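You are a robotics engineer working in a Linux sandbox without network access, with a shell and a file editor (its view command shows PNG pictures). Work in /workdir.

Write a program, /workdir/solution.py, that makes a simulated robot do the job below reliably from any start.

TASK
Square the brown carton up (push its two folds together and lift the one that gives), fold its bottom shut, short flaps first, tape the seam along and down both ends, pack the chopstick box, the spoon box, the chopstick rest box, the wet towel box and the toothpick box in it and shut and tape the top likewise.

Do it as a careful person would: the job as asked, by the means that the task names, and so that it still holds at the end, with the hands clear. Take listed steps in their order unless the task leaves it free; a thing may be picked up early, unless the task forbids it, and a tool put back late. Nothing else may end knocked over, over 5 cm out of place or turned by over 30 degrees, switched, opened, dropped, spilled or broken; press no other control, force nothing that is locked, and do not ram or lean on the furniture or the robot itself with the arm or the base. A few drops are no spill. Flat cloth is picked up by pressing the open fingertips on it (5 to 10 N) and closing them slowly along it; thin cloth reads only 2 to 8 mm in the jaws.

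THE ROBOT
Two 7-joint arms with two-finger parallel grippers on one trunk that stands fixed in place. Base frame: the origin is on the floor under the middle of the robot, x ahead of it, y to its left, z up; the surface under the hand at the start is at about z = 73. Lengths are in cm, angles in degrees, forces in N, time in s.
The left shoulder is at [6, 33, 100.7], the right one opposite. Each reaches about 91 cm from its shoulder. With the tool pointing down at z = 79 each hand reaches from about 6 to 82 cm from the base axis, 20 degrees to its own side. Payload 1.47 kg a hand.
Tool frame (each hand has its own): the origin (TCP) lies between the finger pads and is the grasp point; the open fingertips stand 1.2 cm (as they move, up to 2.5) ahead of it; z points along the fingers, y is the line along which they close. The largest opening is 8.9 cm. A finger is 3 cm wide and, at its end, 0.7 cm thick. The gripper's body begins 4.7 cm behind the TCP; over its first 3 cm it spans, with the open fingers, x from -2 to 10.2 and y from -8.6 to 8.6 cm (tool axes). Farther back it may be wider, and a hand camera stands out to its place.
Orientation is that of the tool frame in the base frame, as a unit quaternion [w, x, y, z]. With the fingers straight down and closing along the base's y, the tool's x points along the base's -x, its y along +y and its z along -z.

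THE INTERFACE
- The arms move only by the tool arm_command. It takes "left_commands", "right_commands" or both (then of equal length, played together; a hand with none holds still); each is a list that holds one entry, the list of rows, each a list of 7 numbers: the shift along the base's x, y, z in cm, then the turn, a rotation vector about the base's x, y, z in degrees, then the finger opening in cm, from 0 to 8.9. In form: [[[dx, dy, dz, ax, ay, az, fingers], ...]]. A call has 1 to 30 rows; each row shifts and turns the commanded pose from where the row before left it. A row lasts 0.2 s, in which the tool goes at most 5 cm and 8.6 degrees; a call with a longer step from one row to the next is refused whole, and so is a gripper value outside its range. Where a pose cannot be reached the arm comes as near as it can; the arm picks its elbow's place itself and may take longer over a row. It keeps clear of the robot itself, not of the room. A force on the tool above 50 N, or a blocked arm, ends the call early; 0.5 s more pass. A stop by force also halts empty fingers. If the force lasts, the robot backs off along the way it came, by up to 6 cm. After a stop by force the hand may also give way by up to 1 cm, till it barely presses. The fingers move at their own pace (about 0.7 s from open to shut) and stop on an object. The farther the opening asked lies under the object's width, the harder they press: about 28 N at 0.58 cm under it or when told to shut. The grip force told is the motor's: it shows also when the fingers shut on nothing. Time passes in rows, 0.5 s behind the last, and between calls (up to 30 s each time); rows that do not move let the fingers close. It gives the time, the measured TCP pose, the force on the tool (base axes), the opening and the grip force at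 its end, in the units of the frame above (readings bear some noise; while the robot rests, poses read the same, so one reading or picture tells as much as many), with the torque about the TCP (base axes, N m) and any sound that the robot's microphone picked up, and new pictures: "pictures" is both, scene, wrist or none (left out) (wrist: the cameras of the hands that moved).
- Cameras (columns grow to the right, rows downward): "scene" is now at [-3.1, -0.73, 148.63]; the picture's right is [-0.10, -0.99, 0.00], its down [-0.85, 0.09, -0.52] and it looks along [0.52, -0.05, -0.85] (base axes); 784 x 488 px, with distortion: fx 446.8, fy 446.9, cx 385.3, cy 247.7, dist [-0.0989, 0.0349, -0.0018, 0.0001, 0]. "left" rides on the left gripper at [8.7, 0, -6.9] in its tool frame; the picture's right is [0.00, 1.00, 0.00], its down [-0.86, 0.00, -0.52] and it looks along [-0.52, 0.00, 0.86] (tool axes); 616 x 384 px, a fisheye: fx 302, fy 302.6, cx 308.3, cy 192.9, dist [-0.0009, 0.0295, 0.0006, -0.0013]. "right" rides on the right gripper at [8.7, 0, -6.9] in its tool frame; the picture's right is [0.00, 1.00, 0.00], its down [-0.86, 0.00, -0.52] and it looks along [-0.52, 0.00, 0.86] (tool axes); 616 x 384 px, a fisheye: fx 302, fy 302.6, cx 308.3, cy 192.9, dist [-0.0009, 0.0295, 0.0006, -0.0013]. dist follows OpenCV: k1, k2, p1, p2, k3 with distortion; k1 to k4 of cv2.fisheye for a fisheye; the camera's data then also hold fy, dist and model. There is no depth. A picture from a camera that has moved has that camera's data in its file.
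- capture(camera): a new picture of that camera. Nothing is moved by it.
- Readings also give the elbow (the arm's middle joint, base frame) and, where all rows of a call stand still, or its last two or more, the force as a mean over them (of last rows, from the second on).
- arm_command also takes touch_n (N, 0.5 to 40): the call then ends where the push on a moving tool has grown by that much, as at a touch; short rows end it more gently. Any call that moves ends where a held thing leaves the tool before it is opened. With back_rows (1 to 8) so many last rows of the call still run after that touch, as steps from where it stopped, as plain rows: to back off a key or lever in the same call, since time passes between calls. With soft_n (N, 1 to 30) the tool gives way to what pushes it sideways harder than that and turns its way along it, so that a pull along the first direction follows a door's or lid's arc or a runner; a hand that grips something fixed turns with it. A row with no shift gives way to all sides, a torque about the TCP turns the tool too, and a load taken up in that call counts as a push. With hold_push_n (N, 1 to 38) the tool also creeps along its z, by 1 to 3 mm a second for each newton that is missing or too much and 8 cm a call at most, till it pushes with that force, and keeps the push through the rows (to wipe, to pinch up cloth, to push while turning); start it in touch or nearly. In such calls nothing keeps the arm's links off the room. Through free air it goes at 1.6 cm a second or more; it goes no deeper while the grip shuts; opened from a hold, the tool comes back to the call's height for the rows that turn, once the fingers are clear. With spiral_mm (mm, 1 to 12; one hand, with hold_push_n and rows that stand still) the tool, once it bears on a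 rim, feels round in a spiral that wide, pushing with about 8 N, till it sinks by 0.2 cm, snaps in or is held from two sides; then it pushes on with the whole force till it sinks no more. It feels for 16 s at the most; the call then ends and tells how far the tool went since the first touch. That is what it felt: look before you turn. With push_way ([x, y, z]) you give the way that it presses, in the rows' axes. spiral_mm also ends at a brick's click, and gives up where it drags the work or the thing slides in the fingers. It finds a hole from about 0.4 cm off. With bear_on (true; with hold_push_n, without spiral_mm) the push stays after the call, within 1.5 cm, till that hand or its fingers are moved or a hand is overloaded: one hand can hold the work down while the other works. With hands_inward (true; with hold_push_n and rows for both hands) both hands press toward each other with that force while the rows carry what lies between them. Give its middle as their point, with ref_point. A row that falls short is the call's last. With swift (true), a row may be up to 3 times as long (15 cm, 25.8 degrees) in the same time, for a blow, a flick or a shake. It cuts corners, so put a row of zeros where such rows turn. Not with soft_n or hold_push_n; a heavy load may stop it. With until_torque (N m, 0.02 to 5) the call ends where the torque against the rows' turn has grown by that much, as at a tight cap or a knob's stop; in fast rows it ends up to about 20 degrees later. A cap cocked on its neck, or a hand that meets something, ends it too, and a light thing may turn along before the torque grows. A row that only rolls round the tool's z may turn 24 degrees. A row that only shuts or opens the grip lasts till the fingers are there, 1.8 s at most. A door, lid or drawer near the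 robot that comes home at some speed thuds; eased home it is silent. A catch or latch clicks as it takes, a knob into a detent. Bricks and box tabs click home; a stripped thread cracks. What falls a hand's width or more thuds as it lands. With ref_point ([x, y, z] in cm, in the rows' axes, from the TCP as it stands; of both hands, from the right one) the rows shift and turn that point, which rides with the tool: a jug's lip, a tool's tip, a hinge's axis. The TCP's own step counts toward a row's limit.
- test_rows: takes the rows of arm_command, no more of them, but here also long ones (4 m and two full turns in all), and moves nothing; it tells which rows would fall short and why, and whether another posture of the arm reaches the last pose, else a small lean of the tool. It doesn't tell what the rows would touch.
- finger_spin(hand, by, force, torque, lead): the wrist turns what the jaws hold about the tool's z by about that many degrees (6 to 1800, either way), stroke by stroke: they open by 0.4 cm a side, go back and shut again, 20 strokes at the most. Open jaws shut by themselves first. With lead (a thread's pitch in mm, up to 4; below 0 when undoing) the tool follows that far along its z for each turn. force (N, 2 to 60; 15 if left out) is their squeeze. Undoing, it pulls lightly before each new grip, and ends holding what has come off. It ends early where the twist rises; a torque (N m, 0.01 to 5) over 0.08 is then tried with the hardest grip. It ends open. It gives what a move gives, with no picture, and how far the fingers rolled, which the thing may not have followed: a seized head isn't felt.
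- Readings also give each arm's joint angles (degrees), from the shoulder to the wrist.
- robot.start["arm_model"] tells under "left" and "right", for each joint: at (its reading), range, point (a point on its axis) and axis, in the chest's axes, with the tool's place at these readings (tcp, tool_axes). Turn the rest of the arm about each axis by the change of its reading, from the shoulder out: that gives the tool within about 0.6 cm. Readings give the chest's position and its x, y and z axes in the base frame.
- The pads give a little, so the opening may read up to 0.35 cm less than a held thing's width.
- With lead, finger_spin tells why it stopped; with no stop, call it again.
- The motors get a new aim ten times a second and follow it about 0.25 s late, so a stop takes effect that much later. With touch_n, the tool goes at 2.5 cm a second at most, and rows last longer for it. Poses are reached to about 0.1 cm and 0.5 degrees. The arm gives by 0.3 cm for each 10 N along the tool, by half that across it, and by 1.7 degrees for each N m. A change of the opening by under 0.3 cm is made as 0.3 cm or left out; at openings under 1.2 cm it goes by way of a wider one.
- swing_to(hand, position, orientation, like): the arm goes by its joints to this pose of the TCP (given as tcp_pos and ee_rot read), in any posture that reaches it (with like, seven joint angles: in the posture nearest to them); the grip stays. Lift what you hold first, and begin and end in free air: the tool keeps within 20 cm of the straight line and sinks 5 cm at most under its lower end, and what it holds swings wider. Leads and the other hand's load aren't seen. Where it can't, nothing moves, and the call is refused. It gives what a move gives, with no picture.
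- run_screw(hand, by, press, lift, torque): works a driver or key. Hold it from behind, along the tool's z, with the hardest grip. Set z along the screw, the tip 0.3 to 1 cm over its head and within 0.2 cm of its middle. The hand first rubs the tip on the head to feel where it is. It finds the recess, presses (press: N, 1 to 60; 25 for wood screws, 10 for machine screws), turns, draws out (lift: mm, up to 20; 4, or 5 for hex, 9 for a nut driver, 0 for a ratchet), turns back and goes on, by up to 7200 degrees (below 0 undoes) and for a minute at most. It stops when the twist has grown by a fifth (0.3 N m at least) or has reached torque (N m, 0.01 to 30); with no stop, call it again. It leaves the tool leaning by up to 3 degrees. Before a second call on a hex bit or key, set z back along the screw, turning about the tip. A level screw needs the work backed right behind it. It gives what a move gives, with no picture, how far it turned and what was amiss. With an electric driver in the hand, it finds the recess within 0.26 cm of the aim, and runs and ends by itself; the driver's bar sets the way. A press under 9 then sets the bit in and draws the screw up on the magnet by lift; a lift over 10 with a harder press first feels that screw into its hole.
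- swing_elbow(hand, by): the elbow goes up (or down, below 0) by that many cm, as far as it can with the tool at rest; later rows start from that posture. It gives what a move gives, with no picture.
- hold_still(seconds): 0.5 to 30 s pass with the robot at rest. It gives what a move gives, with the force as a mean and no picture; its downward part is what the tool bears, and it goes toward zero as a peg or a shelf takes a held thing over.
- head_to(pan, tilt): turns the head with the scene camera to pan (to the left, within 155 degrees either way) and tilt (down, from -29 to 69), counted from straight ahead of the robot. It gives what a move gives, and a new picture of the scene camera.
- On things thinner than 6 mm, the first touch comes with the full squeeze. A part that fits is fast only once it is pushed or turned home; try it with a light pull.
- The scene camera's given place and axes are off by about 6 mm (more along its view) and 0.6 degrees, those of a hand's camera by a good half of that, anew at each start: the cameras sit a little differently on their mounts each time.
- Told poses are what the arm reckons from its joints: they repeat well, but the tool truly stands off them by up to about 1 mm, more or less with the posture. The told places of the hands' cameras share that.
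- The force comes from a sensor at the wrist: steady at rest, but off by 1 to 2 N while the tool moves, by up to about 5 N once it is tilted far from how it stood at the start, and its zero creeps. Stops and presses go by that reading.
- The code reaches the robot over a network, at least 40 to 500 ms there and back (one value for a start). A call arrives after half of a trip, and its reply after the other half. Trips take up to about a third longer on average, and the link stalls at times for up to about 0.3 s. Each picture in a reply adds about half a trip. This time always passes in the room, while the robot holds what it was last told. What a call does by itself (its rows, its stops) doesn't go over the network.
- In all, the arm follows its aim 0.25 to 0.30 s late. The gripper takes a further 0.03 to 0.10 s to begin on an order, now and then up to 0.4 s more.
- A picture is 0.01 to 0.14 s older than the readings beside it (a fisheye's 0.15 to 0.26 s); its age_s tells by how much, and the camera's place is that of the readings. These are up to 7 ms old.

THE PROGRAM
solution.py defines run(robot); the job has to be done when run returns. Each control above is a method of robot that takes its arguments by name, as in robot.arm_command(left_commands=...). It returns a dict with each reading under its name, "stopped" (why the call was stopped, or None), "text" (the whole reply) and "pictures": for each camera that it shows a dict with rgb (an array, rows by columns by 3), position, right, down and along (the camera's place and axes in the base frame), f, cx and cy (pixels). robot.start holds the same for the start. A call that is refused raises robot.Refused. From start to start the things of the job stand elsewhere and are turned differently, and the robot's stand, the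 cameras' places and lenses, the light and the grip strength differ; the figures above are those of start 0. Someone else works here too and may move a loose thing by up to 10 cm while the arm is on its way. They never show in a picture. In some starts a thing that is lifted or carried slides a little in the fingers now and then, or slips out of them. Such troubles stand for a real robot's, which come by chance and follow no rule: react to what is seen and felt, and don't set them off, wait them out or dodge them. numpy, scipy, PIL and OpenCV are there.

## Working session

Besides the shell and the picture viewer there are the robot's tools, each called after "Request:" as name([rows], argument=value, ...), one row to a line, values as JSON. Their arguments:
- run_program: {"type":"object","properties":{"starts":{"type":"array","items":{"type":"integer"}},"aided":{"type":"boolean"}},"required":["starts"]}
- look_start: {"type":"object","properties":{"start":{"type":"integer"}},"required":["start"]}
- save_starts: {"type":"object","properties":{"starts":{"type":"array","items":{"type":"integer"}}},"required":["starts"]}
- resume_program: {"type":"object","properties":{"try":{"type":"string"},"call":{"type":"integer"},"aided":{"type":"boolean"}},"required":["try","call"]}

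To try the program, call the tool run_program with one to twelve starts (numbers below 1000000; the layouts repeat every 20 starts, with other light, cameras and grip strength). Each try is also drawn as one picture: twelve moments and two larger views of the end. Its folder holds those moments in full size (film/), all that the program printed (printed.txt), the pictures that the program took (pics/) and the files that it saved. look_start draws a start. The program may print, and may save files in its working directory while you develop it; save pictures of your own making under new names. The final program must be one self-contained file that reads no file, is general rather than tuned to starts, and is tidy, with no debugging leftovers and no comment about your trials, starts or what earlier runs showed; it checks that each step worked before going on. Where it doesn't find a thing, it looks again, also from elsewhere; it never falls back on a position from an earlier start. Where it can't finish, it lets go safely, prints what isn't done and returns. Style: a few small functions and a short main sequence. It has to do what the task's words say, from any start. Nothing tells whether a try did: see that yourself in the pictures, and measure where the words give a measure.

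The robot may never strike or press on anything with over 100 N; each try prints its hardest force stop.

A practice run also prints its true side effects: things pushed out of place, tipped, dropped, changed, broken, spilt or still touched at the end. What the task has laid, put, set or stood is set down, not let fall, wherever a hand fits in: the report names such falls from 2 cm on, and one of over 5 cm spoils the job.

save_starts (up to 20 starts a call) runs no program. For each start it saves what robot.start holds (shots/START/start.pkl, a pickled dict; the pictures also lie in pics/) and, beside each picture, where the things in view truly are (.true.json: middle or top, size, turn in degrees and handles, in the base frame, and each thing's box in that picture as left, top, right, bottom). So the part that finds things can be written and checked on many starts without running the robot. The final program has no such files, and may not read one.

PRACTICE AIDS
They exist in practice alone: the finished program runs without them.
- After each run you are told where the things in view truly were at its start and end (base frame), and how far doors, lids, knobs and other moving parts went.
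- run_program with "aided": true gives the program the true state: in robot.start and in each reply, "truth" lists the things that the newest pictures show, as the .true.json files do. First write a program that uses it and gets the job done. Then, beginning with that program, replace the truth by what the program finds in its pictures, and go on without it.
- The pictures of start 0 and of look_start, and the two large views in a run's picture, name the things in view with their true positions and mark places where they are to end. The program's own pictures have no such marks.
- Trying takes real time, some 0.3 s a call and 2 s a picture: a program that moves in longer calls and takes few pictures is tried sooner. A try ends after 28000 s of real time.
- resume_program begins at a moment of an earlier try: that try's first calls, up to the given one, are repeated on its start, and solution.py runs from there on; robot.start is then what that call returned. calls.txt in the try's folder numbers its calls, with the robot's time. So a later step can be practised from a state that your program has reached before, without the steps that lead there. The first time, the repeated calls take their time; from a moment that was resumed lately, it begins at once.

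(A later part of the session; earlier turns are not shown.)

```bash
cd /workdir; ls; ls dev; wc -l dev/*.py solution.py; cat dev/mk.sh; cat dev/lg.sh; cat dev/base.py
```

```text
__pycache__
dev
pics
runs
shots
solution.py
start0
v
base.py
base_old.py
cam.py
caps.py
dbg.py
dry.py
e1.py
e2.py
e3.py
find.py
flip.py
fold.py
kin.py
lg.sh
m.py
mk.sh
mont.py
pack.py
s1.py
s2.py
see.py
show.py
square.py
t1.py
t2.py
tape.py
truth.py
vt.py
   231 dev/base.py
   174 dev/base_old.py
    39 dev/cam.py
    18 dev/caps.py
    58 dev/dbg.py
     8 dev/dry.py
    29 dev/e1.py
    14 dev/e2.py
    25 dev/e3.py
    74 dev/find.py
    36 dev/flip.py
    66 dev/fold.py
    42 dev/kin.py
    39 dev/m.py
    13 dev/mont.py
    56 dev/pack.py
    30 dev/s1.py
    51 dev/s2.py
    83 dev/see.py
    20 dev/show.py
    65 dev/square.py
    28 dev/t1.py
    17 dev/t2.py
   112 dev/tape.py
     8 dev/truth.py
    28 dev/vt.py
   821 solution.py
  2185 total
cd /workdir/dev; cat base.py see.py dbg.py find.py square.py flip.py fold.py tape.py pack.py m.py $1 > ../solution.py; echo "run = quiet(run)" >> ../solution.py
# lg.sh run pattern-to-drop
for f in /workdir/runs/$1*/printed.txt; do echo "== $f"; grep -v -E "^ *$|${2:-zzzz}" $f | cut -c1-${3:-170}; done
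import re
from collections import namedtuple

import cv2
import numpy as np
from scipy.spatial.transform import Rotation

X, Y, Z = np.eye(3)
HANDS = ('left', 'right')
SIDE = {'left': 1, 'right': -1}
BOARD = 73.8


class Trouble(Exception):
    """A step did not work."""


def vec(*a):
    return np.array(a, float)


def unit(v):
    return np.asarray(v, float) / np.linalg.norm(v)


def sin(a):
    return np.sin(np.radians(a))


def cos(a):
    return np.cos(np.radians(a))


def rot(axis, angle):
    return Rotation.from_rotvec(angle * unit(axis), degrees=True).as_matrix()


def frame(along, camera):
    """Tool axes with the fingers along one direction and the hand camera toward another."""
    z = unit(along)
    x = unit(camera - z * (camera @ z))
    return np.column_stack([x, np.cross(z, x), z])


def reach(opening):
    """How far the fingertips stand ahead of the TCP."""
    return np.sqrt(30.25 - (opening / 2 - .81) ** 2) - 2.97


def tips(point, axes, opening, x=0, y=0):
    """Waypoint that brings the spot (x, y) of the fingertips' plane to a point."""
    return point - axes @ vec(x, y, reach(opening)), axes, opening


def shifted(waypoint, shift):
    return (waypoint[0] + shift, *waypoint[1:])


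def leg(start, end):
    """Shift and rotation vector from one waypoint to another."""
    return end[0] - start[0], Rotation.from_matrix(end[1] @ start[1].T).as_rotvec(degrees=True)


def require(condition, trouble):
    if not condition:
        raise Trouble(trouble)


class Arm:
    """Kinematics of one arm, for choosing postures."""

    def __init__(self, start, hand):
        model, chest = start['arm_model'][hand], vec(*start['chest position'])
        self.at, self.range = np.array(model['at']), np.array(model['range'])
        self.points, self.axes = model['point'] + chest, [unit(a) for a in model['axis']]
        self.tcp, self.tool = model['tcp'] + chest, np.transpose(model['tool_axes'])

    def forward(self, q):
        turn, shift, points, axes = np.tile(np.eye(3), (len(q), 1, 1)), np.zeros((len(q), 3)), [], []
        for point, axis, angle in zip(self.points, self.axes, (q - self.at).T):
            points.append(turn @ point + shift)
            axes.append(turn @ axis)
            k, a = np.cross(np.eye(3), axis), angle[:, None, None]
            turn = turn @ (np.eye(3) + sin(a) * k + (1 - cos(a)) * (k @ k))
            shift = points[-1] - turn @ point
        return turn @ self.tcp + shift, turn @ self.tool, np.stack(points, 1), np.stack(axes, 1)

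    def inverse(self, waypoint, q, rounds):
        low, high = self.range[:, 0] + 2, self.range[:, 1] - 2
        for _ in range(rounds):
            tcp, tool, points, axes = self.forward(q)
            miss = np.c_[waypoint[0] - tcp, 20 * Rotation.from_matrix(waypoint[1] @ tool.transpose(0, 2, 1)).as_rotvec()]
            jac = np.concatenate([np.cross(axes, tcp[:, None] - points), 20 * axes], 2)
            free = jac * np.clip(np.minimum(q - low, high - q) / 20, .05, 1)[..., None]
            step = np.degrees(free @ np.linalg.solve(jac.transpose(0, 2, 1) @ free + .5 * np.eye(6), miss[..., None]))[..., 0]
            q = np.clip(q + step * np.minimum(1, 20 / (np.abs(step).max(1, keepdims=True) + 1e-9)), low, high)
        return q, np.linalg.norm(miss, axis=1) < .2

    def plan(self, path, now):
        """Cost and first joint angles of the most comfortable way through the waypoints."""
        q = vec(0, 10, 0, 110, 0, 20, 0) + np.random.default_rng(0).uniform(-1, 1, (90, 7)) * [70, 40, 50, 40, 170, 90, 170]
        ways = np.zeros((len(q), 0, 7))
        for i, waypoint in enumerate(path):
            q, ok = self.inverse(waypoint, q, 15 if i else 40)
            if not ok.any():
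                return np.inf, None
            q, ways = q[ok], np.concatenate([ways, q[:, None]], 1)[ok]
        height = self.forward(ways.reshape(-1, 7))[2][..., 2].reshape(ways.shape).min(1)
        margin = np.minimum(ways - self.range[:, 0], self.range[:, 1] - ways).min((1, 2))
        cost = (25 - np.minimum(margin, 25) + np.abs(ways).max(1) @ [.03, 0, .03, 0, .04, 0, 0]
                + .1 * np.abs(np.diff(ways, axis=1)).max((1, 2), initial=0) + .005 * np.abs(ways[:, 0] - now).sum(1)
                + np.maximum(0, 108 - height[:, 3]) + 2 * np.maximum(0, 90 - height[:, 5]))
        return cost.min(), ways[cost.argmin(), 0]


class Body:
    """The robot, moved through waypoints (TCP position, tool axes, opening)."""

    def __init__(self, robot):
        self.robot, self.state, self.heard = robot, dict(robot.start), ''
        self.arms = {h: Arm(robot.start, h) for h in HANDS}
        self.mount = {h: np.zeros(3) for h in HANDS}
        self.aim = {h: (*self.pose(h), min(self.state[h + '_width'], 8.9)) for h in HANDS}

    def note(self, reply):
        self.state.update(reply)
        self.heard += str(reply.get('heard') or '')
        return reply

    def pose(self, hand):
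        return vec(*self.state[hand + '_tcp_pos']), Rotation.from_quat(np.roll(self.state[hand + '_ee_rot'], -1)).as_matrix()

    def force(self, hand):
        return vec(*self.state[hand + '_contact_force'])

    def look(self, camera):
        if camera in HANDS:
            self.wait(.5)
        picture = self.note(self.robot.capture(camera=camera))['pictures'][camera]
        error = self.pose(camera)[1] @ self.mount[camera] if camera in HANDS else 0
        self.picture = {**picture, 'position': vec(*picture['position']) + error}
        return self.picture

    def wait(self, seconds):
        self.note(self.robot.hold_still(seconds=seconds))

    def grip(self, hand, opening):
        """Move the fingers alone; tell how wide they stand."""
        self.go(hand, *[(*self.aim[hand][:2], opening)] * 3)
        return self.state[hand + '_width']

    def hover(self, hand, waypoint):
        """A pose like the waypoint's, high up on the hand's own side."""
        _, axes, opening = waypoint
        return vec(30, 27 * SIDE[hand], 123) + axes[:, 2] * [14, 10, 4], axes, opening

    def retire(self, *hands):
        """Lift hands straight up and draw them to their own side."""
        self.move({h: [shifted(self.aim[h], Z * np.clip(108 - self.aim[h][0][2], 0, 30)), self.hover(h, self.aim[h])] for h in hands})

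    def plan(self, hand, path):
        return self.arms[hand].plan([self.hover(hand, path[0])] + path, self.state[hand + '_joint angles'])

    def prepare(self, hand, path):
        """From a retired pose, swing the arm into a posture that suits all of the waypoints."""
        cost, joints = self.plan(hand, path)
        dbg(self, 'swing', hand, round(cost, 1), None if joints is None else joints.round())
        if joints is None:
            raise Trouble(f'the {hand} hand cannot reach its work')
        places, axes = self.arms[hand].forward(np.linspace(self.state[hand + '_joint angles'], joints, 9)[1:])[:2]
        try:
            self.note(self.robot.swing_to(hand=hand, position=places[-1].tolist(), like=joints.tolist(),
                                          orientation=np.roll(Rotation.from_matrix(axes[-1]).as_quat(), 1).tolist()))
            self.aim[hand] = (*self.pose(hand), self.aim[hand][2])
        except self.robot.Refused:
            dbg(self, 'REFUSED')
            self.go(hand, *[(place, turn, self.aim[hand][2]) for place, turn in zip(places, axes)])

    def move(self, ways, step=4.5, turn=8, holding=False, **options):
        """Lead the hands through their waypoints in step with each other; tell whether a touch ended it."""
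        poses, last = [], self.aim
        for stage in zip(*ways.values()):
            legs = {h: leg(last[h], w) for h, w in zip(ways, stage)}
            n = int(np.ceil(max(.1, *(max(np.linalg.norm(d) / step, np.linalg.norm(r) / turn) for d, r in legs.values()))))
            poses += [{h: (last[h][0] + d * k / n, Rotation.from_rotvec(r * k / n, degrees=True).as_matrix() @ last[h][1], w[2])
                       for (h, (d, r)), w in zip(legs.items(), stage)} for k in range(1, n + 1)]
            last = poses[-1]
        while poses:
            batch, poses = poses[:30], poses[30:]
            rows = {h + '_commands': [[np.r_[(*leg(a[h], b[h]), b[h][2])].tolist() for a, b in zip([self.aim] + batch, batch)]] for h in ways}
            stopped = self.note(self.robot.arm_command(**rows, **options))['stopped']
            if not stopped:
                self.aim.update(batch[-1])
                self.check_arrival(ways)
                continue
            row = min(int((re.findall(r'row (\d+)', stopped) or [len(batch)])[0]), len(batch)) - 1
            self.aim.update({h: (*self.pose(h), batch[row][h][2]) for h in ways})
            if 'as much as was asked' in stopped:
                return True
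            dbg(self, 'STOP', stopped[:90])
            if 'left the tool' not in stopped or holding:
                raise Trouble(stopped)
            return self.move({h: [p[h] for p in batch[row:] + poses] for h in ways}, step + .01, turn + .01, **options)
        return False

    def check_arrival(self, hands):
        for hand in hands:
            shift, turn = map(np.linalg.norm, leg(self.pose(hand), self.aim[hand]))
            if max(shift, turn / 4) > 2.2 + .15 * np.linalg.norm(self.force(hand)):
                dbg(self, 'SHORT', self.aim[hand][0], shift, turn, self.state[hand + '_joint angles'])
                raise Trouble(f'the {hand} hand fell short of its aim')

    def go(self, hand, *way, **options):
        return self.move({hand: way}, **options)

    def nudge(self, hand, shift, **options):
        return self.go(hand, shifted(self.aim[hand], shift), **options)

    def press(self, hand, way, force, stiffness=25, most=2, rest=0):
        """Creep along a direction until the hand pushes that hard; tell how far it went."""
        gone = 0
        for _ in range(10):
            missing = force + (self.force(hand) - rest) @ way
            step = min(missing / stiffness, most - gone)
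            if abs(missing) < .1 * force + .3 or abs(step) < .01:
                break
            gone += step
            self.nudge(hand, way * step, step=.3)
        dbg(self, 'press', hand, force, force - missing, gone)
        require(missing < .45 * force, f'the {hand} hand feels nothing to press on')
        return gone
```

```bash
cd /workdir; cat dev/see.py dev/dbg.py dev/find.py
```

```text
Thing = namedtuple('Thing', 'name colour parts')
Pose = namedtuple('Pose', 'place yaw')
# Middle and half range of the hue, and the least saturation.
COLOURS = {'teal': (181, 24, .2), 'brown': (36, 24, .2), 'red': (0, 16, .3), 'orange': (14, 29, .55), 'yellow': (52, 14, .4),
           'green': (122, 36, .15), 'blue': (226, 20, .35)}


def block(x, y, z, foot=(0, 0, 0)):
    return np.array([(a * x / 2, b * y / 2, c) for a in (-1, 1) for b in (-1, 1) for c in (0, z)]) + foot


def carton(across, height, along=24.8):
    return Thing('carton', 'brown', [block(across, along, height)])


MAT = Thing('board', 'teal', [block(35, 92, 0)])
FLAT, TUBE, STANDING = carton(27.2, 1.2, 41.8), carton(27.2, 17.8), carton(17.8, 27.2)
HALF_SHUT, LYING, SHUT = carton(17.8, 18.9), carton(18.9, 17.8), carton(17.8, 10.8)
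GUN = Thing('tape gun', 'orange', [block(12.8, 2.2, 3.2, (-4.8, 0, 1.3)),
                                   np.array([(7.6 + 5.3 * cos(a), 2.6 + 5.3 * sin(a), z) for a in range(0, 360, 15) for z in (.6, 5.4)])])
BOXES = [Thing('chopstick box', 'red', [block(22.5, 4.2, 3)]), Thing('spoon box', 'blue', [block(14, 5, 3.6)]),
         Thing('chopstick rest box', 'green', [block(11, 4.5, 3)]), Thing('wet towel box', 'white', [block(12.5, 5, 3.6)]),
         Thing('toothpick box', 'yellow', [block(7.5, 4.2, 3.2)])]


def pixels(picture, points):
    """Where points of the base frame show in a picture; -1 where they do not."""
    q = (points - picture['position']) @ np.transpose([picture['right'], picture['down'], picture['along']])
    k, ahead = picture.get('dist', np.zeros(5)), q[..., 2:] > .3 * np.linalg.norm(q, axis=-1, keepdims=True)
    spot = q[..., :2] / np.where(ahead, q[..., 2:], 1)
    r = np.linalg.norm(spot, axis=-1, keepdims=True) + 1e-9
    if picture.get('model') == 'fisheye':
        spot *= np.arctan(r) / r * np.polyval([*k[::-1], 1], np.arctan(r) ** 2)
    else:
        spot = spot * np.polyval([k[4], k[1], k[0], 1], r * r) + 2 * spot * (spot @ [[k[3]], [k[2]]]) + r * r * [k[3], k[2]]
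    spot = spot * [picture['f'], picture.get('fy', picture['f'])] + [picture['cx'], picture['cy']]
    return np.where(ahead, spot, -1).astype(np.float32)


def tint(picture, colour):
    """How much each pixel looks like a colour, from 0 to 1."""
    hue, saturation, value = cv2.split(cv2.cvtColor(cv2.GaussianBlur(picture['rgb'].astype(np.float32), (0, 0), .7), cv2.COLOR_RGB2HSV))
    if colour == 'white':
        board = np.average(value, weights=tint(picture, 'teal') * value ** 2 + 1)
        return np.clip((value / board - 1) / .7, 0, 1) * np.clip((.38 - saturation) / .1, 0, 1)
    middle, spread, least = COLOURS[colour]
    return np.clip((spread - abs((hue - middle + 180) % 360 - 180)) / 8 + .5, 0, 1) * np.clip((saturation - least) / .12 + .5, 0, 1)


def match(pictures, thing, pose, span, turns, cell):
    """Best pose within a span and some turns for the thing's outline, and the contrast along that outline."""
    corners = np.concatenate(thing.parts)
    band, steps = 3, round(span / cell)
    half = round(1.3 * np.linalg.norm(corners, axis=1).max() / cell) + 3 * band
    line = np.arange(-half - steps, half + steps + 1) * cell
    top = pose.place + Z * corners[:, 2].max()
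    grid = top + line[:, None, None] * Y + line[:, None] * X
    scores, ideal = np.zeros((len(turns), 2 * steps + 1, 2 * steps + 1)), 1e-9
    for picture in pictures:
        eye, spots = picture['position'] - top, pixels(picture, grid)
        seen = cv2.remap(np.ones(picture['rgb'].shape[:2], np.float32), spots, None, cv2.INTER_NEAREST)
        shade = tint(picture, 'teal') if thing is MAT else (tint(picture, thing.colour) + 1 - tint(picture, 'teal')) / 2
        shade = cv2.remap(shade.astype(np.float32), spots, None, cv2.INTER_LINEAR, borderMode=cv2.BORDER_REPLICATE)
        for score, turn in zip(scores, turns):
            mask = np.zeros((2 * half + 1,) * 2, np.uint8)
            for part in thing.parts:
                rays = pose.place + part @ rot(Z, pose.yaw + turn).T - picture['position']
                outline = cv2.convexHull(((eye - rays * eye[2] / rays[:, 2:])[:, :2] / cell + half).astype(np.float32))
                cv2.fillConvexPoly(mask, np.int32(outline * 16), 255, cv2.LINE_AA, 4)
            mask = mask.astype(np.float32) / 255
            edge = mask - cv2.GaussianBlur(mask, (0, 0), band)
            edge *= cv2.erode(seen, np.ones((9, 9)))[steps:-steps, steps:-steps] / np.linalg.norm(eye)
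            score += cv2.matchTemplate(shade - .5, edge, cv2.TM_CCORR)
            ideal += (edge * (mask - .5)).sum() / len(turns)
    turn, row, column = np.unravel_index(scores.argmax(), scores.shape)
    return Pose(pose.place + vec(column - steps, row - steps, 0) * cell, pose.yaw + turns[turn]), scores.max() / ideal


def refine(pictures, thing, pose):
    pose, _ = match(pictures, thing, pose, 2.5, np.arange(-6, 7, 2), .25)
    return match(pictures, thing, pose, .6, np.arange(-1.5, 1.6, .5), .12)


import pickle
np.set_printoptions(precision=1, suppress=True, linewidth=200)
LOG, SEEN = [], {}
def truths(b): return {t['name']: t for t in b.state.get('truth') or []}
def true_pose(b, th):
    T = truths(b); n = {'board': 'teal prep board', 'carton': 'brown carton', 'tape gun': 'red tape gun'}.get(th.name, th.name)
    if n not in T: return None
    t = T[n]; c = vec(*t['centre'][:2], BOARD); y = t['yaw']
    if th is GUN: return Pose(c + rot(Z, y) @ vec(-4.1, -1.7, 0), y)
    if th.name not in ('board', 'carton'): return Pose(c, y)
    y = y % 180 - 90; R = rot(Z, y)
    if th is MAT or th is TUBE: return Pose(c, y)
    if th is FLAT: return Pose(c + R @ vec(0, -8.8, 0), y)
    if th is LYING: return Pose(c + R @ vec(-4.15, 0, 0), y)
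    return Pose(c + R @ vec(8.7 if t['centre'][2] > 84 else -8.7, 0, 0), y)
def AID(b, th, pose, tol=1.5):
    t = true_pose(b, th)
    if t is None: return pose
    d = (t.yaw - pose.yaw + 90) % 180 - 90
    if np.linalg.norm(t.place - pose.place) > tol or abs(d) > 5 * tol: print('   AIDED'); return Pose(t.place, pose.yaw + d)
    return pose
def dbg(b, tag, *a):
    l = b.state; head = '%5.0f %s' % (l['t'], tag)
    for n, t in truths(b).items():
        if n.endswith(('box', 'gun', 'carton')):
            if n in SEEN and np.linalg.norm(np.subtract(SEEN[n], t['centre'])) > 1.5 and n != 'brown carton' and t['centre'][2] < 77.5: print('      moved', n, SEEN[n], t['centre'], t['yaw'], t['tilt'])
            SEEN[n] = t['centre']
    if a and isinstance(a[0], Thing):
        th, p, q = a; t = true_pose(b, th); cam = list(l['pictures'])[0]
        print(head, th.name, p.place[:2], p.yaw, 'q %.2f' % q, 'err', None if t is None else np.r_[(p.place - t.place)[:2], (p.yaw - t.yaw + 90) % 180 - 90])
        LOG.append(dict(tag=tag, t=l['t'], thing=[k for k, v in {**globals(), **{f'BOXES[{i}]': x for i, x in enumerate(BOXES)}}.items() if v is th][0], pose=tuple(p), true=t and tuple(t), picture=b.picture, truth=truths(b)))
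        pickle.dump(LOG[-1], open('look%03d.pkl' % len(LOG), 'wb'))
    elif tag == 'angles':
        if 'truth' not in b.robot.start: return
        b.look('scene'); T = truths(b); g = lambda n: T.get('brown carton ' + n, {}).get('now', '-'); c = T.get('brown carton', {})
        print(head, 'W', g('left wall'), g('right wall'), g('back wall'), 'B', *[g(k + ' bottom flap') for k in ('left', 'right', 'front', 'back')], 'T', *[g(k + ' top flap') for k in ('left', 'right', 'front', 'back')], *[c.get(k) for k in ('centre', 'yaw', 'tilt')])
    elif tag == 'gun':
        if 'truth' not in b.robot.start: return
        b.note(b.robot.capture(camera='right')); t = truths(b).get('red tape gun'); p, R = b.pose('right')
        print(head, t and (vec(*t['centre']) - p) @ R, t and t['tilt'], 'T', l['right_torque'], 'F', l['right_contact_force'])
    elif tag == 'box':
        if 'truth' not in b.robot.start: return
        b.look(a[1]); t = truths(b).get(a[0]); c = truths(b).get('brown carton inside', {})
        print(head, a[0], t and (t['centre'], t['yaw'], t['tilt']), 'tcp', b.pose(a[1])[0], 'carton', c.get('centre', c.get('top')), c.get('yaw'))
    elif tag == 'press': print(head, a[0], a[1], np.round(a[2:], 1))
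    elif tag in ('swing', 'STOP', 'SHORT', 'REFUSED'):
        print(head, *a)
    else:
        print(head, *[round(x, 2) if isinstance(x, float) else x for x in a], *[f"{h[0]}{b.pose(h)[0].round(1)}F{np.round(l[h + '_contact_force']).astype(int)}w{l[h + '_width']:.1f}" for h in HANDS if b.pose(h)[0][2] < 116])
def quiet(f):
    def g(robot):
        try: f(robot)
        except BaseException:
            import traceback; print(traceback.format_exc()[-900:])
        print(' ' * 2500)
    return g


def size(thing):
    return np.ptp(thing.parts[0], axis=0)


def find(body, thing, around, span=15, turns=np.arange(-30, 31, 5), hands=('right',)):
    """Search for a thing with the head camera, and failing that with the hands' cameras over the board."""
    pose, contrast = match([body.look('scene')], thing, around, span, turns, .6)
    dbg(body, 'find', thing, pose, contrast)
    for hand in hands:
        if contrast < (.5 if 'box' in thing.name else .3):
            view = viewpoint(MAT, Pose(around.place + Y * SIDE[hand] * span / 2 + Z * 10, 0))
            body.prepare(hand, [view])
            body.go(hand, view)
            other = match([body.look(hand)], thing, around, span, turns, .6)
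            dbg(body, 'find again', thing, *other)
            pose, contrast = max((pose, contrast), other, key=lambda found: found[1])
            body.retire(hand)
    pose = AID(body, thing, pose, 4)
    require(contrast >= .25, f'the {thing.name} is not to be seen')
    return pose


def viewpoint(thing, pose, camera=X):
    """Waypoint that puts a hand's camera over a thing, with the fingers out of the way."""
    corners = np.concatenate(thing.parts) @ rot(Z, pose.yaw).T
    axes = frame(camera * sin(15) - Z * cos(15), camera)
    eye = pose.place + (corners.max(0) + corners.min(0)) * [.5, .5, 0] + Z * (corners[:, 2].max() + np.clip(np.ptp(corners @ camera) + 10, 22, 32))
    return eye - axes @ vec(8.7, 0, -6.9), axes, 8.9


def survey(body, hand, thing, pose, camera=X):
    """Measure a thing's pose from straight above, following it if it has been moved."""
    for _ in range(3):
        body.go(hand, viewpoint(thing, pose, camera))
        picture, before = body.look(hand), pose
        pose, contrast = refine([picture], thing, match([picture], thing, pose, 12, np.arange(-30, 31, 5), .5)[0])
        dbg(body, 'survey', thing, pose, contrast)
        pose = AID(body, thing, pose)
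        if np.linalg.norm(pose.place - before.place) < 3:
            return pose
    raise Trouble(f'the {thing.name} is not where it was seen')


def measure(body, shape, around):
    """Find the carton and survey it with the right hand, which ends retired."""
    pose = find(body, shape, around)
    body.prepare('right', [viewpoint(shape, pose)])
    pose = survey(body, 'right', shape, pose)
    body.retire('right')
    return pose


def find_gun(body, board):
    return find(body, GUN, Pose(board.place - Y * 30, 0), 25)


def find_box(body, box, board):
    return find(body, box, board, 52, np.arange(-90, 90, 6), HANDS)


def calibrate(body, hand, board):
    """Learn how far a hand's camera sits off its told place, by surveying one thing with the hand turned to either side."""
    thing, pose = (GUN, find_gun(body, board)) if hand == 'right' else (BOXES[1], find_box(body, BOXES[1], board))
    body.prepare(hand, [viewpoint(thing, pose, camera) for camera in (Y, X, -Y)])
    first = survey(body, hand, thing, pose, Y)
    body.go(hand, viewpoint(thing, first))
    error = (first.place - survey(body, hand, thing, first, -Y).place) / 2
    require(np.linalg.norm(error) < 1.5, f'the {thing.name} has moved')
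    body.mount[hand] += error @ body.pose(hand)[1]
    dbg(body, 'mount', hand, body.mount[hand] * 10)
    body.go(hand, viewpoint(thing, first))
    body.retire(hand)
```

```bash
cd /workdir; cat dev/square.py dev/flip.py dev/fold.py
```

```text
def square(body, board):
    """Open the flat carton into a tube that lies on a long wall; return about where that is."""
    flat = measure(body, FLAT, board)
    across, along = rot(Z, flat.yaw)[:, :2].T

    def finger(hand, point, lean=0):
        return tips(point + Z * .7 * sin(lean), frame(-Z * cos(lean) - SIDE[hand] * along * sin(lean), across), 0)

    def lift(angle, loaded=1):
        load, lean = loaded * np.interp(angle, [12, 22, 40], [give, .7 * give, .25]), np.interp(angle, [15, 35], [0, 20])
        depth = np.interp(angle, [15, 45], [0, 1])
        point = right + along * (17 * (1 - cos(angle)) + load + (depth + 1) * sin(lean)) + Z * (17 * sin(angle) - .6 - depth)
        return finger('left', left - along * load), finger('right', point, lean)

    def carry(angle, press=0):
        load, slide = np.interp(angle, [15, 40, 80, 90], [.5, .7, .3, 0]), np.interp(angle, [45, 70], [0, 6])
        fold = left - along * (24.7 + .8 * sin(angle) + 17 * cos(angle) + slide - load) + Z * (17 * sin(angle) - .8 - press)
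        fold += along * (.62 if angle < 70 else 1.3 * cos(angle) / sin(angle))
        return (finger('left', left - along * slide, np.interp(angle, [50, 80], [0, 25])),
                tips(fold, frame(along * sin(20) - Z * cos(20), across), 5, y=2.5))

    def both(pairs, **options):
        body.move(dict(zip(HANDS, zip(*pairs))), turn=4, **options)
        dbg(body, 'both')

    folds = {h: flat.place - across * 2.8 + along * SIDE[h] * 20.8 for h in HANDS}
    for h in HANDS:
        body.prepare(h, [finger(h, folds[h] + Z * 10), finger(h, folds[h]), finger(h, flat.place + along * SIDE[h] * 8 + Z * 12, 20)])
    body.move({h: [finger(h, folds[h] + Z * 10), finger(h, folds[h] + Z * 5)] for h in HANDS})
    require(not body.move({h: [finger(h, folds[h] + Z * 2.4)] for h in HANDS}, touch_n=6), 'something lies on the folds')
    body.move({h: [finger(h, folds[h] + along * SIDE[h] * out + Z * up) for out, up in ((2.8, 2.4), (1.6, 1.8))] for h in HANDS}, step=1)
    for h in HANDS:
        body.nudge(h, -Z * 2.6, step=.3, touch_n=6)
        dbg(body, 'board', h)
        require(abs(body.pose(h)[0][2] - reach(0) - BOARD) < .5, 'no room beside the fold')
        body.nudge(h, Z * .2)
    require(body.nudge('right', along * 3.5, step=.25, touch_n=5), 'no carton between the fingers')
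    left, right = [body.pose(h)[0] - Z * reach(0) for h in HANDS]
    dbg(body, 'gap', (left - right) @ along)
    require(abs((left - right) @ along - 43) < .8, 'the fingers are not on the folds')
    give = 0
    for _ in range(4):
        squeeze = (body.force('left') - body.force('right')) @ along / 2
        if squeeze < 27:
            give += (30 - squeeze) / 22
            both([lift(2)], step=.4)
    both([lift(a) for a in (*np.arange(2.7, 9, .7), 10, 12, 14, 17, 20, 24)], step=.9)
    both([lift(a) for a in range(28, 65, 4)], step=.9)
    dbg(body, 'angles')
    both([lift(a, 0) for a in range(55, 10, -10)], step=2)
    fork = shifted(carry(15)[1], -along * 2)
    body.go('right', shifted(body.aim['right'], Z * 8 - along * .5), shifted(fork, Z * 8), fork, step=3)
    both([carry(a) for a in range(15, 85, 5)], step=1)
    body.go('right', carry(82, .8)[1], step=.3)
    body.go('left', shifted(body.aim['left'], along * 6 + Z * 14), shifted(body.aim['left'], along * 18 + Z * 22), step=3)
    body.go('right', *[carry(a, np.interp(a, [90, 120], [.8, .5]))[1] for a in (*range(85, 135, 5), 133, 135, 137, 138)], step=1)
    dbg(body, 'held')
    body.wait(9)
    body.go('right', *[carry(a)[1] for a in (130, 120, 110, 100, 94, 89)], step=1.5)
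    body.go('right', shifted(body.aim['right'], Z * 1.5 - along), shifted(body.aim['right'], Z * 6 - along * 3), step=1.5)
    body.retire(*HANDS)
    dbg(body, 'angles')
    return Pose(flat.place + along * 4, flat.yaw)


def flip(body, shape, around, goal):
    """Press the end walls between both hands and roll the carton a quarter turn away from the robot."""
    start = measure(body, shape, around)
    depth, _, height = size(shape) / 2

    def grip(hand, share, out=0, up=0):
        heading = rot(Z, start.yaw + share * (goal.yaw - start.yaw))
        roll, along = heading @ rot(Y, 90 * share), heading[:, 1] * SIDE[hand]
        middle = start.place + share * (goal.place - start.place) + Z * (height * cos(90 * share) + depth * sin(90 * share) + up)
        slant = roll @ rot(Y, -45) @ -Z
        return tips(middle + along * (12.4 + out) - roll[:, 0] * 1.2, frame(slant * sin(30) - along * cos(30), -slant), 3, x=1.5)

    def arc(hand, out):
        return [grip(hand, share, out, 1.5) for share in np.linspace(0, 1, 7)]

    for h in HANDS:
        body.prepare(h, [grip(h, 0, 10, 18), grip(h, 0, 3), *arc(h, 0)[::2], grip(h, 1, 8, 14)])
    body.move({h: [grip(h, 0, 10, 18), grip(h, 0, 9, 11)] for h in HANDS})
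    require(not body.move({h: [grip(h, 0, 6, 2), grip(h, 0, 3)] for h in HANDS}, touch_n=12), 'something is in the way of the hands')
    out, rest = -.4, body.force('left') - body.force('right')
    for _ in range(6):
        body.move({h: [grip(h, 0, out)] for h in HANDS}, step=.5)
        squeeze = (body.force('left') - body.force('right') - rest) @ rot(Z, start.yaw)[:, 1] / 2
        dbg(body, 'squeeze', out, squeeze)
        if squeeze > 11:
            break
        out -= (14 - squeeze) / 24
    require(squeeze > 11, 'no carton between the hands')
    body.move({h: arc(h, out) for h in HANDS}, step=2, turn=6, holding=True)
    body.move({h: [grip(h, 1, out, -1.5)] for h in HANDS}, step=.25, touch_n=3)
    dbg(body, 'down', body.pose('left')[0][2] - grip('left', 1)[0][2])
    body.move({h: [shifted(body.aim[h], rot(Z, goal.yaw)[:, 1] * SIDE[h] * 3)] for h in HANDS}, step=.7)
    body.move({h: [grip(h, 1, 5, 4), grip(h, 1, 10, 16)] for h in HANDS})
    body.retire(*HANDS)


def on_rim(shape, pose):
    """Function that gives the point so far along, across and above the middle of the rim that the flaps fold over."""
    return lambda along, across, up: pose.place + rot(Z, pose.yaw) @ vec(across, along, size(shape)[2] - .2 + up)


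def leaning(hand, pose, angle, camera):
    return frame(rot(Z, pose.yaw) @ (-Z * cos(angle) - SIDE[hand] * Y * sin(angle)), rot(Z, pose.yaw) @ camera)


def fold(body, before, shape, around):
    """Fold the short flaps in and crease the long ones over them, so that the carton takes that shape once they are pressed."""
    pose = measure(body, before, around)
    rim = on_rim(shape, pose)

    def short(hand, angle, off=0, up=0, lean=15):
        off += .2 + 1.5 * abs(cos(angle + lean))
        spot = rim(SIDE[hand] * (12.2 - 5 * sin(angle) + off * cos(angle)), -3.5, 5 * cos(angle) - .4 + up + off * sin(angle))
        return tips(spot, leaning(hand, pose, lean, SIDE[hand] * Y), 0)

    def both_short(along, up):
        return tips(rim(along, 3.6, up), leaning('left', pose, 0, X), 8.9)

    def edge(side, along, angle, up=0):
        spot = rim(along, side * (8.9 - 8.5 * sin(angle)), 8.5 * cos(angle) + .2 * sin(angle) + .4 + up)
        return tips(spot, leaning('right', pose, 35, X), 0)

    def crease(side, along):
        body.go('right', edge(side, along, 0, 4), edge(side, along, 0, .8))
        require(body.go('right', edge(side, along, 0, -1.2), step=.3, touch_n=3), 'no flap under the finger')
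        body.press('right', -Z, 16)
        level = body.aim['right'][0][2] - edge(side, along, 0)[0][2]
        body.go('right', *[edge(side, along, a, level) for a in (5, 10, 16, 22, 28, 35, 42, 50, 58)], step=.6)
        if side < 0:
            body.go('left', both_short(0, 13), both_short(15, 15))
        body.go('right', *[edge(side, along, a) for a in (68, 78, 89)], step=1)
        body.go('right', *[edge(side, along, a, .5) for a in (70, 55, 40)], edge(side, along, 30, 5), step=2)
        dbg(body, 'angles')

    body.prepare('left', [short('left', 0, 4, 12), short('left', 0), short('left', 104), both_short(4, 12), both_short(0, 0)])
    body.prepare('right', [short('right', 0, 4, 12), short('right', 0), short('right', 104), edge(-1, -10.5, 0), edge(1, 0, 0)])
    body.move({h: [short(h, 0, 4, 12), short(h, 0, 2.5, 6), short(h, 0, 2)] for h in HANDS})
    body.move({h: [short(h, a) for a in range(0, 105, 13)] for h in HANDS}, step=1)
    dbg(body, 'angles')
    body.go('right', short('right', 102, lean=35))
    body.go('left', short('left', 60, 1), short('left', 60, 1, 12), both_short(4, 13), both_short(2.5, 7))
    body.go('left', both_short(2.5, 0), both_short(0, 0), both_short(0, -1), step=1)
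    body.go('right', short('right', 90, 2, lean=35), shifted(short('right', 90, 12, lean=35), rim(-8, 0, 0) - rim(0, 0, 0)), edge(-1, -12, 0, 6))
    dbg(body, 'angles')
    crease(-1, -10.5)
    crease(1, 0)
    body.retire(*HANDS)


def pin(body, shape, pose):
    """Press both long flaps shut with the left hand."""
    def fork(up):
        return tips(on_rim(shape, pose)(6, 0, up + .6), leaning('left', pose, 25, Y), 8)

    body.prepare('left', [fork(14), fork(0)])
    body.go('left', fork(14), fork(7))
    body.go('left', fork(.5), step=1)
    gone = body.press('left', -Z, 22)
    dbg(body, 'angles')
    require(gone > .5, 'the long flaps do not lie flat')
```

```bash
cd /workdir; cat dev/tape.py dev/pack.py dev/m.py
```

```text
def gun_grip(gun, opening, up=0, ahead=0):
    heading = rot(Z, gun.yaw)[:, 0]
    return gun.place + heading * ahead + Z * (3 + up), frame(-Z, heading), opening


def tipping(gun):
    """Way that tips the gun up on its nose: held level, its weight would turn it in the jaws."""
    grips = {a: gun_grip(gun, 0, 18.4 * sin(a) + 3.1 * (cos(a) - 1), min(0, 46 - gun.place[0]) * a / 68) for a in range(4, 69, 4)}
    return [(place, axes @ rot(Y, -a), 0) for a, (place, axes, _) in grips.items()]


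def take_gun(body, board):
    """Slide the jaws up the handle as far as the roll and pick the gun up there; return where it lay."""
    gun = find_gun(body, board)
    body.prepare('right', [viewpoint(GUN, gun), gun_grip(gun, 6), tipping(gun)[-1]])
    gun = survey(body, 'right', GUN, gun)
    body.go('right', gun_grip(gun, 6, 10, -1.5), gun_grip(gun, 6, 7, -1.5))
    require(not body.go('right', gun_grip(gun, 6, .6, -1.5), step=.6, touch_n=5), 'something is in the way of the handle')
    body.grip('right', 2.8)
    body.go('right', *[gun_grip(gun, 2.8, .6, a) for a in (1.6, 1.6, .8)], gun_grip(gun, 2.8, 0, .8), step=.6)
    if not 1.7 < body.grip('right', 0) < 2.7:
        body.grip('right', 6)
        raise Trouble('the handle is not in the jaws')
    dbg(body, 'grip', body.state['right_finger_force'])
    body.go('right', *tipping(gun), step=1.5, holding=True)
    dbg(body, 'gun')
    return gun


def put_gun(body, gun):
    way = [shifted(waypoint, Z * .7) for waypoint in tipping(gun)[::-1]]
    body.go('right', shifted(way[0], Z * 15), shifted(way[0], Z * 4), holding=True)
    body.go('right', *way, gun_grip(gun, 0, 1), step=1.5)
    body.go('right', gun_grip(gun, 0, -1), step=.3, touch_n=6)
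    dbg(body, 'gun down', body.aim['right'][0][2] - gun_grip(gun, 0)[0][2])
    body.grip('right', 6)
    body.retire('right')


def tape(body, shape, pose, laid):
    """Roll one strip up the right end, along the seam and down the left end, the left hand holding the carton.

    The stretches on which tape is heard to come off the roll are added to laid."""
    rim, along = on_rim(shape, pose), rot(Z, pose.yaw)[:, 1]

    def roller(place, up, tilt=0):
        down, behind = -Z * cos(tilt) - along * sin(tilt), Z * sin(tilt) - along * cos(tilt)
        return rim(place, 0, up) - down * 18.25 + behind * 3.35, frame(np.cross(behind, down), down), 0

    def roll(stretch, *way):
        body.go('right', *way, holding=True, step=.8, turn=4)
        dbg(body, 'roll', stretch, body.pose('right')[0] + body.pose('right')[1] @ vec(18.25, 3.35, 0) - rim(0, 0, 0), body.heard)
        if 'rip' in body.heard:
            laid.add(stretch)
        require(stretch in laid, 'the tape does not take')
        torn.append('snap' in body.heard)
        body.heard = ''

    def finger(place, out, up, lean=0):
        return tips(rim(place, out, up), rot(Z, pose.yaw) @ frame(X * sin(lean) - Z * cos(lean), X), 0)

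    aside, torn, back = vec(45, pose.place[1] - 32, 110), [], []
    turning = [(aside, rot(Z, 90) @ rot(Y, 70) @ frame(-Z, X), 0), (aside, rot(Z, -25) @ frame(X, -Z), 0), roller(-19, 4)]
    over = [finger(42, 5, 25, 30), finger(22, 8, 29, 40), finger(0, 4, 24, 20), finger(-3, 0, 3)]
    body.go('right', shifted(body.aim['right'], Z * 15), *turning, holding=True)
    try:
        body.go('right', roller(-17, -2, -25), roller(-16, -6, -25), roller(-14.6, -6, -25), step=2, holding=True)
        dbg(body, 'gun')
        rest, body.heard = body.force('right'), ''
        wall = -14.6 + body.press('right', along, 6.5, 7, 3.5, rest)
        roll(0, roller(wall, 0, -25))
        body.go('right', roller(-13.1, 1.3, -15), roller(-12.2, 2.1, 5), roller(-11.2, 2, 15), step=1, turn=4)
        level = 2
        for stretch, place, tilt in ((1, -7, 15), (2, -2, 15), (3, 4, 30), (4, 10, 50)):
            level -= body.press('right', -Z, 7.5, 25 - tilt / 4, 1.6, rest)
            if stretch == 3:
                body.go('left', shifted(body.aim['left'], Z * 3), shifted(body.aim['left'], Z * 12 + along * 12), over[0])
            roll(stretch, roller(place, level, tilt))
        back = over[::-1]
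        body.go('left', *over[1:], finger(-3, 0, 1.2))
        body.press('left', -Z, 18, most=2.5)
        level -= body.press('right', -Z, 7, 12, 1.2, rest)
        body.go('right', roller(12.4, level, 55), roller(13.6, 1.2, 60), roller(14.3, 0, 60), roller(14.2, -.6, 60), step=.7, turn=4)
        wall = 14.2 - body.press('right', -along, 6, 10, 2.4, rest)
        dbg(body, 'corner', body.heard)
        roll(5, roller(wall, -6, 60))
        dbg(body, 'gun')
    finally:
        outward = along * np.sign((body.aim['right'][0] - pose.place) @ along)
        body.nudge('right', outward * 2 + Z, step=1)
        body.go('left', *back)
        body.retire('left')
        body.go('right', shifted(body.aim['right'], Z * 10), roller(-5, 6, 10), *turning[::-1])
    return not any(torn)


def seal(body, shape, around, board, laid):
    """Pin the long flaps down and tape them."""
    pose = measure(body, shape, around)
    pin(body, shape, pose)
    body.prepare('right', [viewpoint(shape, pose)])
    pose = survey(body, 'right', shape, pose)
    body.retire('right')
    gun, again = take_gun(body, board), bool(laid)
    try:
        whole = tape(body, shape, pose, laid)
    finally:
        if body.state['right_width'] > 1:
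            put_gun(body, gun)
    require(whole or again, 'the strip has a gap')


def pack(body, box, slot, around, board):
    """Set a box down lengthwise in the open carton, then push it to a long wall if its slot says so."""
    along, side, floor = slot
    _, width, height = size(box)
    hold, aside = .7 if box is BOXES[0] else height - 1.8, min(0, 5 - abs(along))

    def inside(across, up, opening, lean=0):
        axes = rot(Z, pose.yaw) @ frame(X * across * lean - Z * 15, Y if along <= 0 else -Y)
        return tips(pose.place + rot(Z, pose.yaw) @ vec(across, along, floor + up), axes, opening, x=aside)

    def grip(up, opening, turn):
        outward = (spot.place - vec(6, 33 * SIDE[hand], BOARD)) * [1, 1, 0]
        lean = np.interp(np.linalg.norm(outward), [66, 78], [0, 22])
        axes = rot(np.cross(outward, Z), lean) @ frame(-Z, rot(Z, spot.yaw + turn)[:, 0])
        return tips(spot.place + Z * (hold + up), axes, opening, x=aside)

    def way(turn):
        return [viewpoint(box, spot), grip(0, width, turn), grip(20, width, turn), inside(0, 22, width), inside(0, 0, width)]

    def carry(*way, **options):
        return body.go(hand, *[(*waypoint[:2], 0) for waypoint in way], holding=True, **options)

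    pose, spot = measure(body, HALF_SHUT, around), find_box(body, box, board)
    hand = 'left' if spot.place[1] > pose.place[1] else 'right'
    turn = min((0, 180), key=lambda turn: body.plan(hand, way(turn))[0])
    body.prepare(hand, way(turn))
    spot = survey(body, hand, box, spot)
    body.go(hand, grip(12, width + 2, turn), grip(5, width + 2, turn))
    require(not body.go(hand, grip(0, width + 2, turn), step=.6, touch_n=4), f'something is in the way of the {box.name}')
    body.go(hand, grip(0, width, turn)[:2] + (width + 2,))
    if not height - .6 < body.grip(hand, 0) < width + .6:
        body.grip(hand, width + 2)
        raise Trouble(f'the {box.name} is not in the jaws')
    dbg(body, 'grip')
    carry(grip(4, width, turn), step=1)
    carry(grip(23, width, turn), inside(side, hold + 23 - floor, width), inside(side, hold + 20 - floor, width), step=3)
    dbg(body, 'box', box.name, hand)
    carry(inside(side, hold - 1, width), step=.5, touch_n=4)
    gap = body.aim[hand][0][2] - inside(side, hold, width)[0][2]
    dbg(body, 'set down', gap)
    if gap > 2.5:
        carry(inside(side, hold + 23 - floor, width), grip(23, width, turn), grip(3, width, turn), step=3)
        carry(grip(-1, width, turn), step=.5, touch_n=4)
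    body.grip(hand, width + .7)
    require(gap <= 2.5, f'the {box.name} does not go in')
    body.go(hand, inside(side, height + 1.5, width + .7), step=1)
    if abs(side) == 1:
        behind, wall = side * (-.6 - width / 2), side * (7.7 - width)
        body.go(hand, *[inside(behind, height + 1.5, 0, 1)] * 3, inside(behind, 1.4, 0, 1), inside(wall, 1.4, 0, 1), step=.7)
        dbg(body, 'pushed')
        body.go(hand, inside(0, 4, 0), step=1)
    body.go(hand, inside(0, 23 - floor, body.aim[hand][2]))
    dbg(body, 'box', box.name, hand)
    body.retire(hand)


SLOTS = [(0, 1, .8), (4.2, -1, .8), (-5.2, 0, .8), (-4.6, 0, 3.8), (6.5, .4, .8)]


def attempt(body, step, *args):
    """Run a step, each of which begins by looking, up to three times."""
    for remaining in (2, 1, 0):
        try:
            return step(body, *args)
        except Trouble as trouble:
            print(f'TROUBLE {step.__name__}: {trouble}')
            dbg(body, 'angles')
            body.retire(*HANDS)
            if not remaining:
                raise


def run(robot):
    body = Body(robot)
    body.retire(*HANDS)
    board = find(body, MAT, Pose(vec(50, 0, BOARD), 0), 25)
    place = np.clip(vec(53, 0, BOARD), board.place - [7, 6, 0], board.place + [5, 5, 0])
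    spot = Pose(place, max(0, 1.2 * place[1]))
    for hand in HANDS:
        attempt(body, calibrate, hand, board)
    tube = attempt(body, square, board)
    attempt(body, flip, TUBE, tube, spot)
    attempt(body, fold, STANDING, HALF_SHUT, spot)
    attempt(body, seal, HALF_SHUT, spot, board, set())
    attempt(body, flip, HALF_SHUT, spot, spot)
    attempt(body, flip, LYING, spot, spot)
    for box, slot in zip(BOXES, SLOTS):
        attempt(body, pack, box, slot, spot, board)
    attempt(body, fold, HALF_SHUT, SHUT, spot)
    attempt(body, seal, SHUT, spot, board, set())
    measure(body, SHUT, spot)
    dbg(body, 'angles')
    print('DONE')
```

```bash
cd /workdir; sh dev/mk.sh; python -c "import solution"
```

```text
(no output)
```

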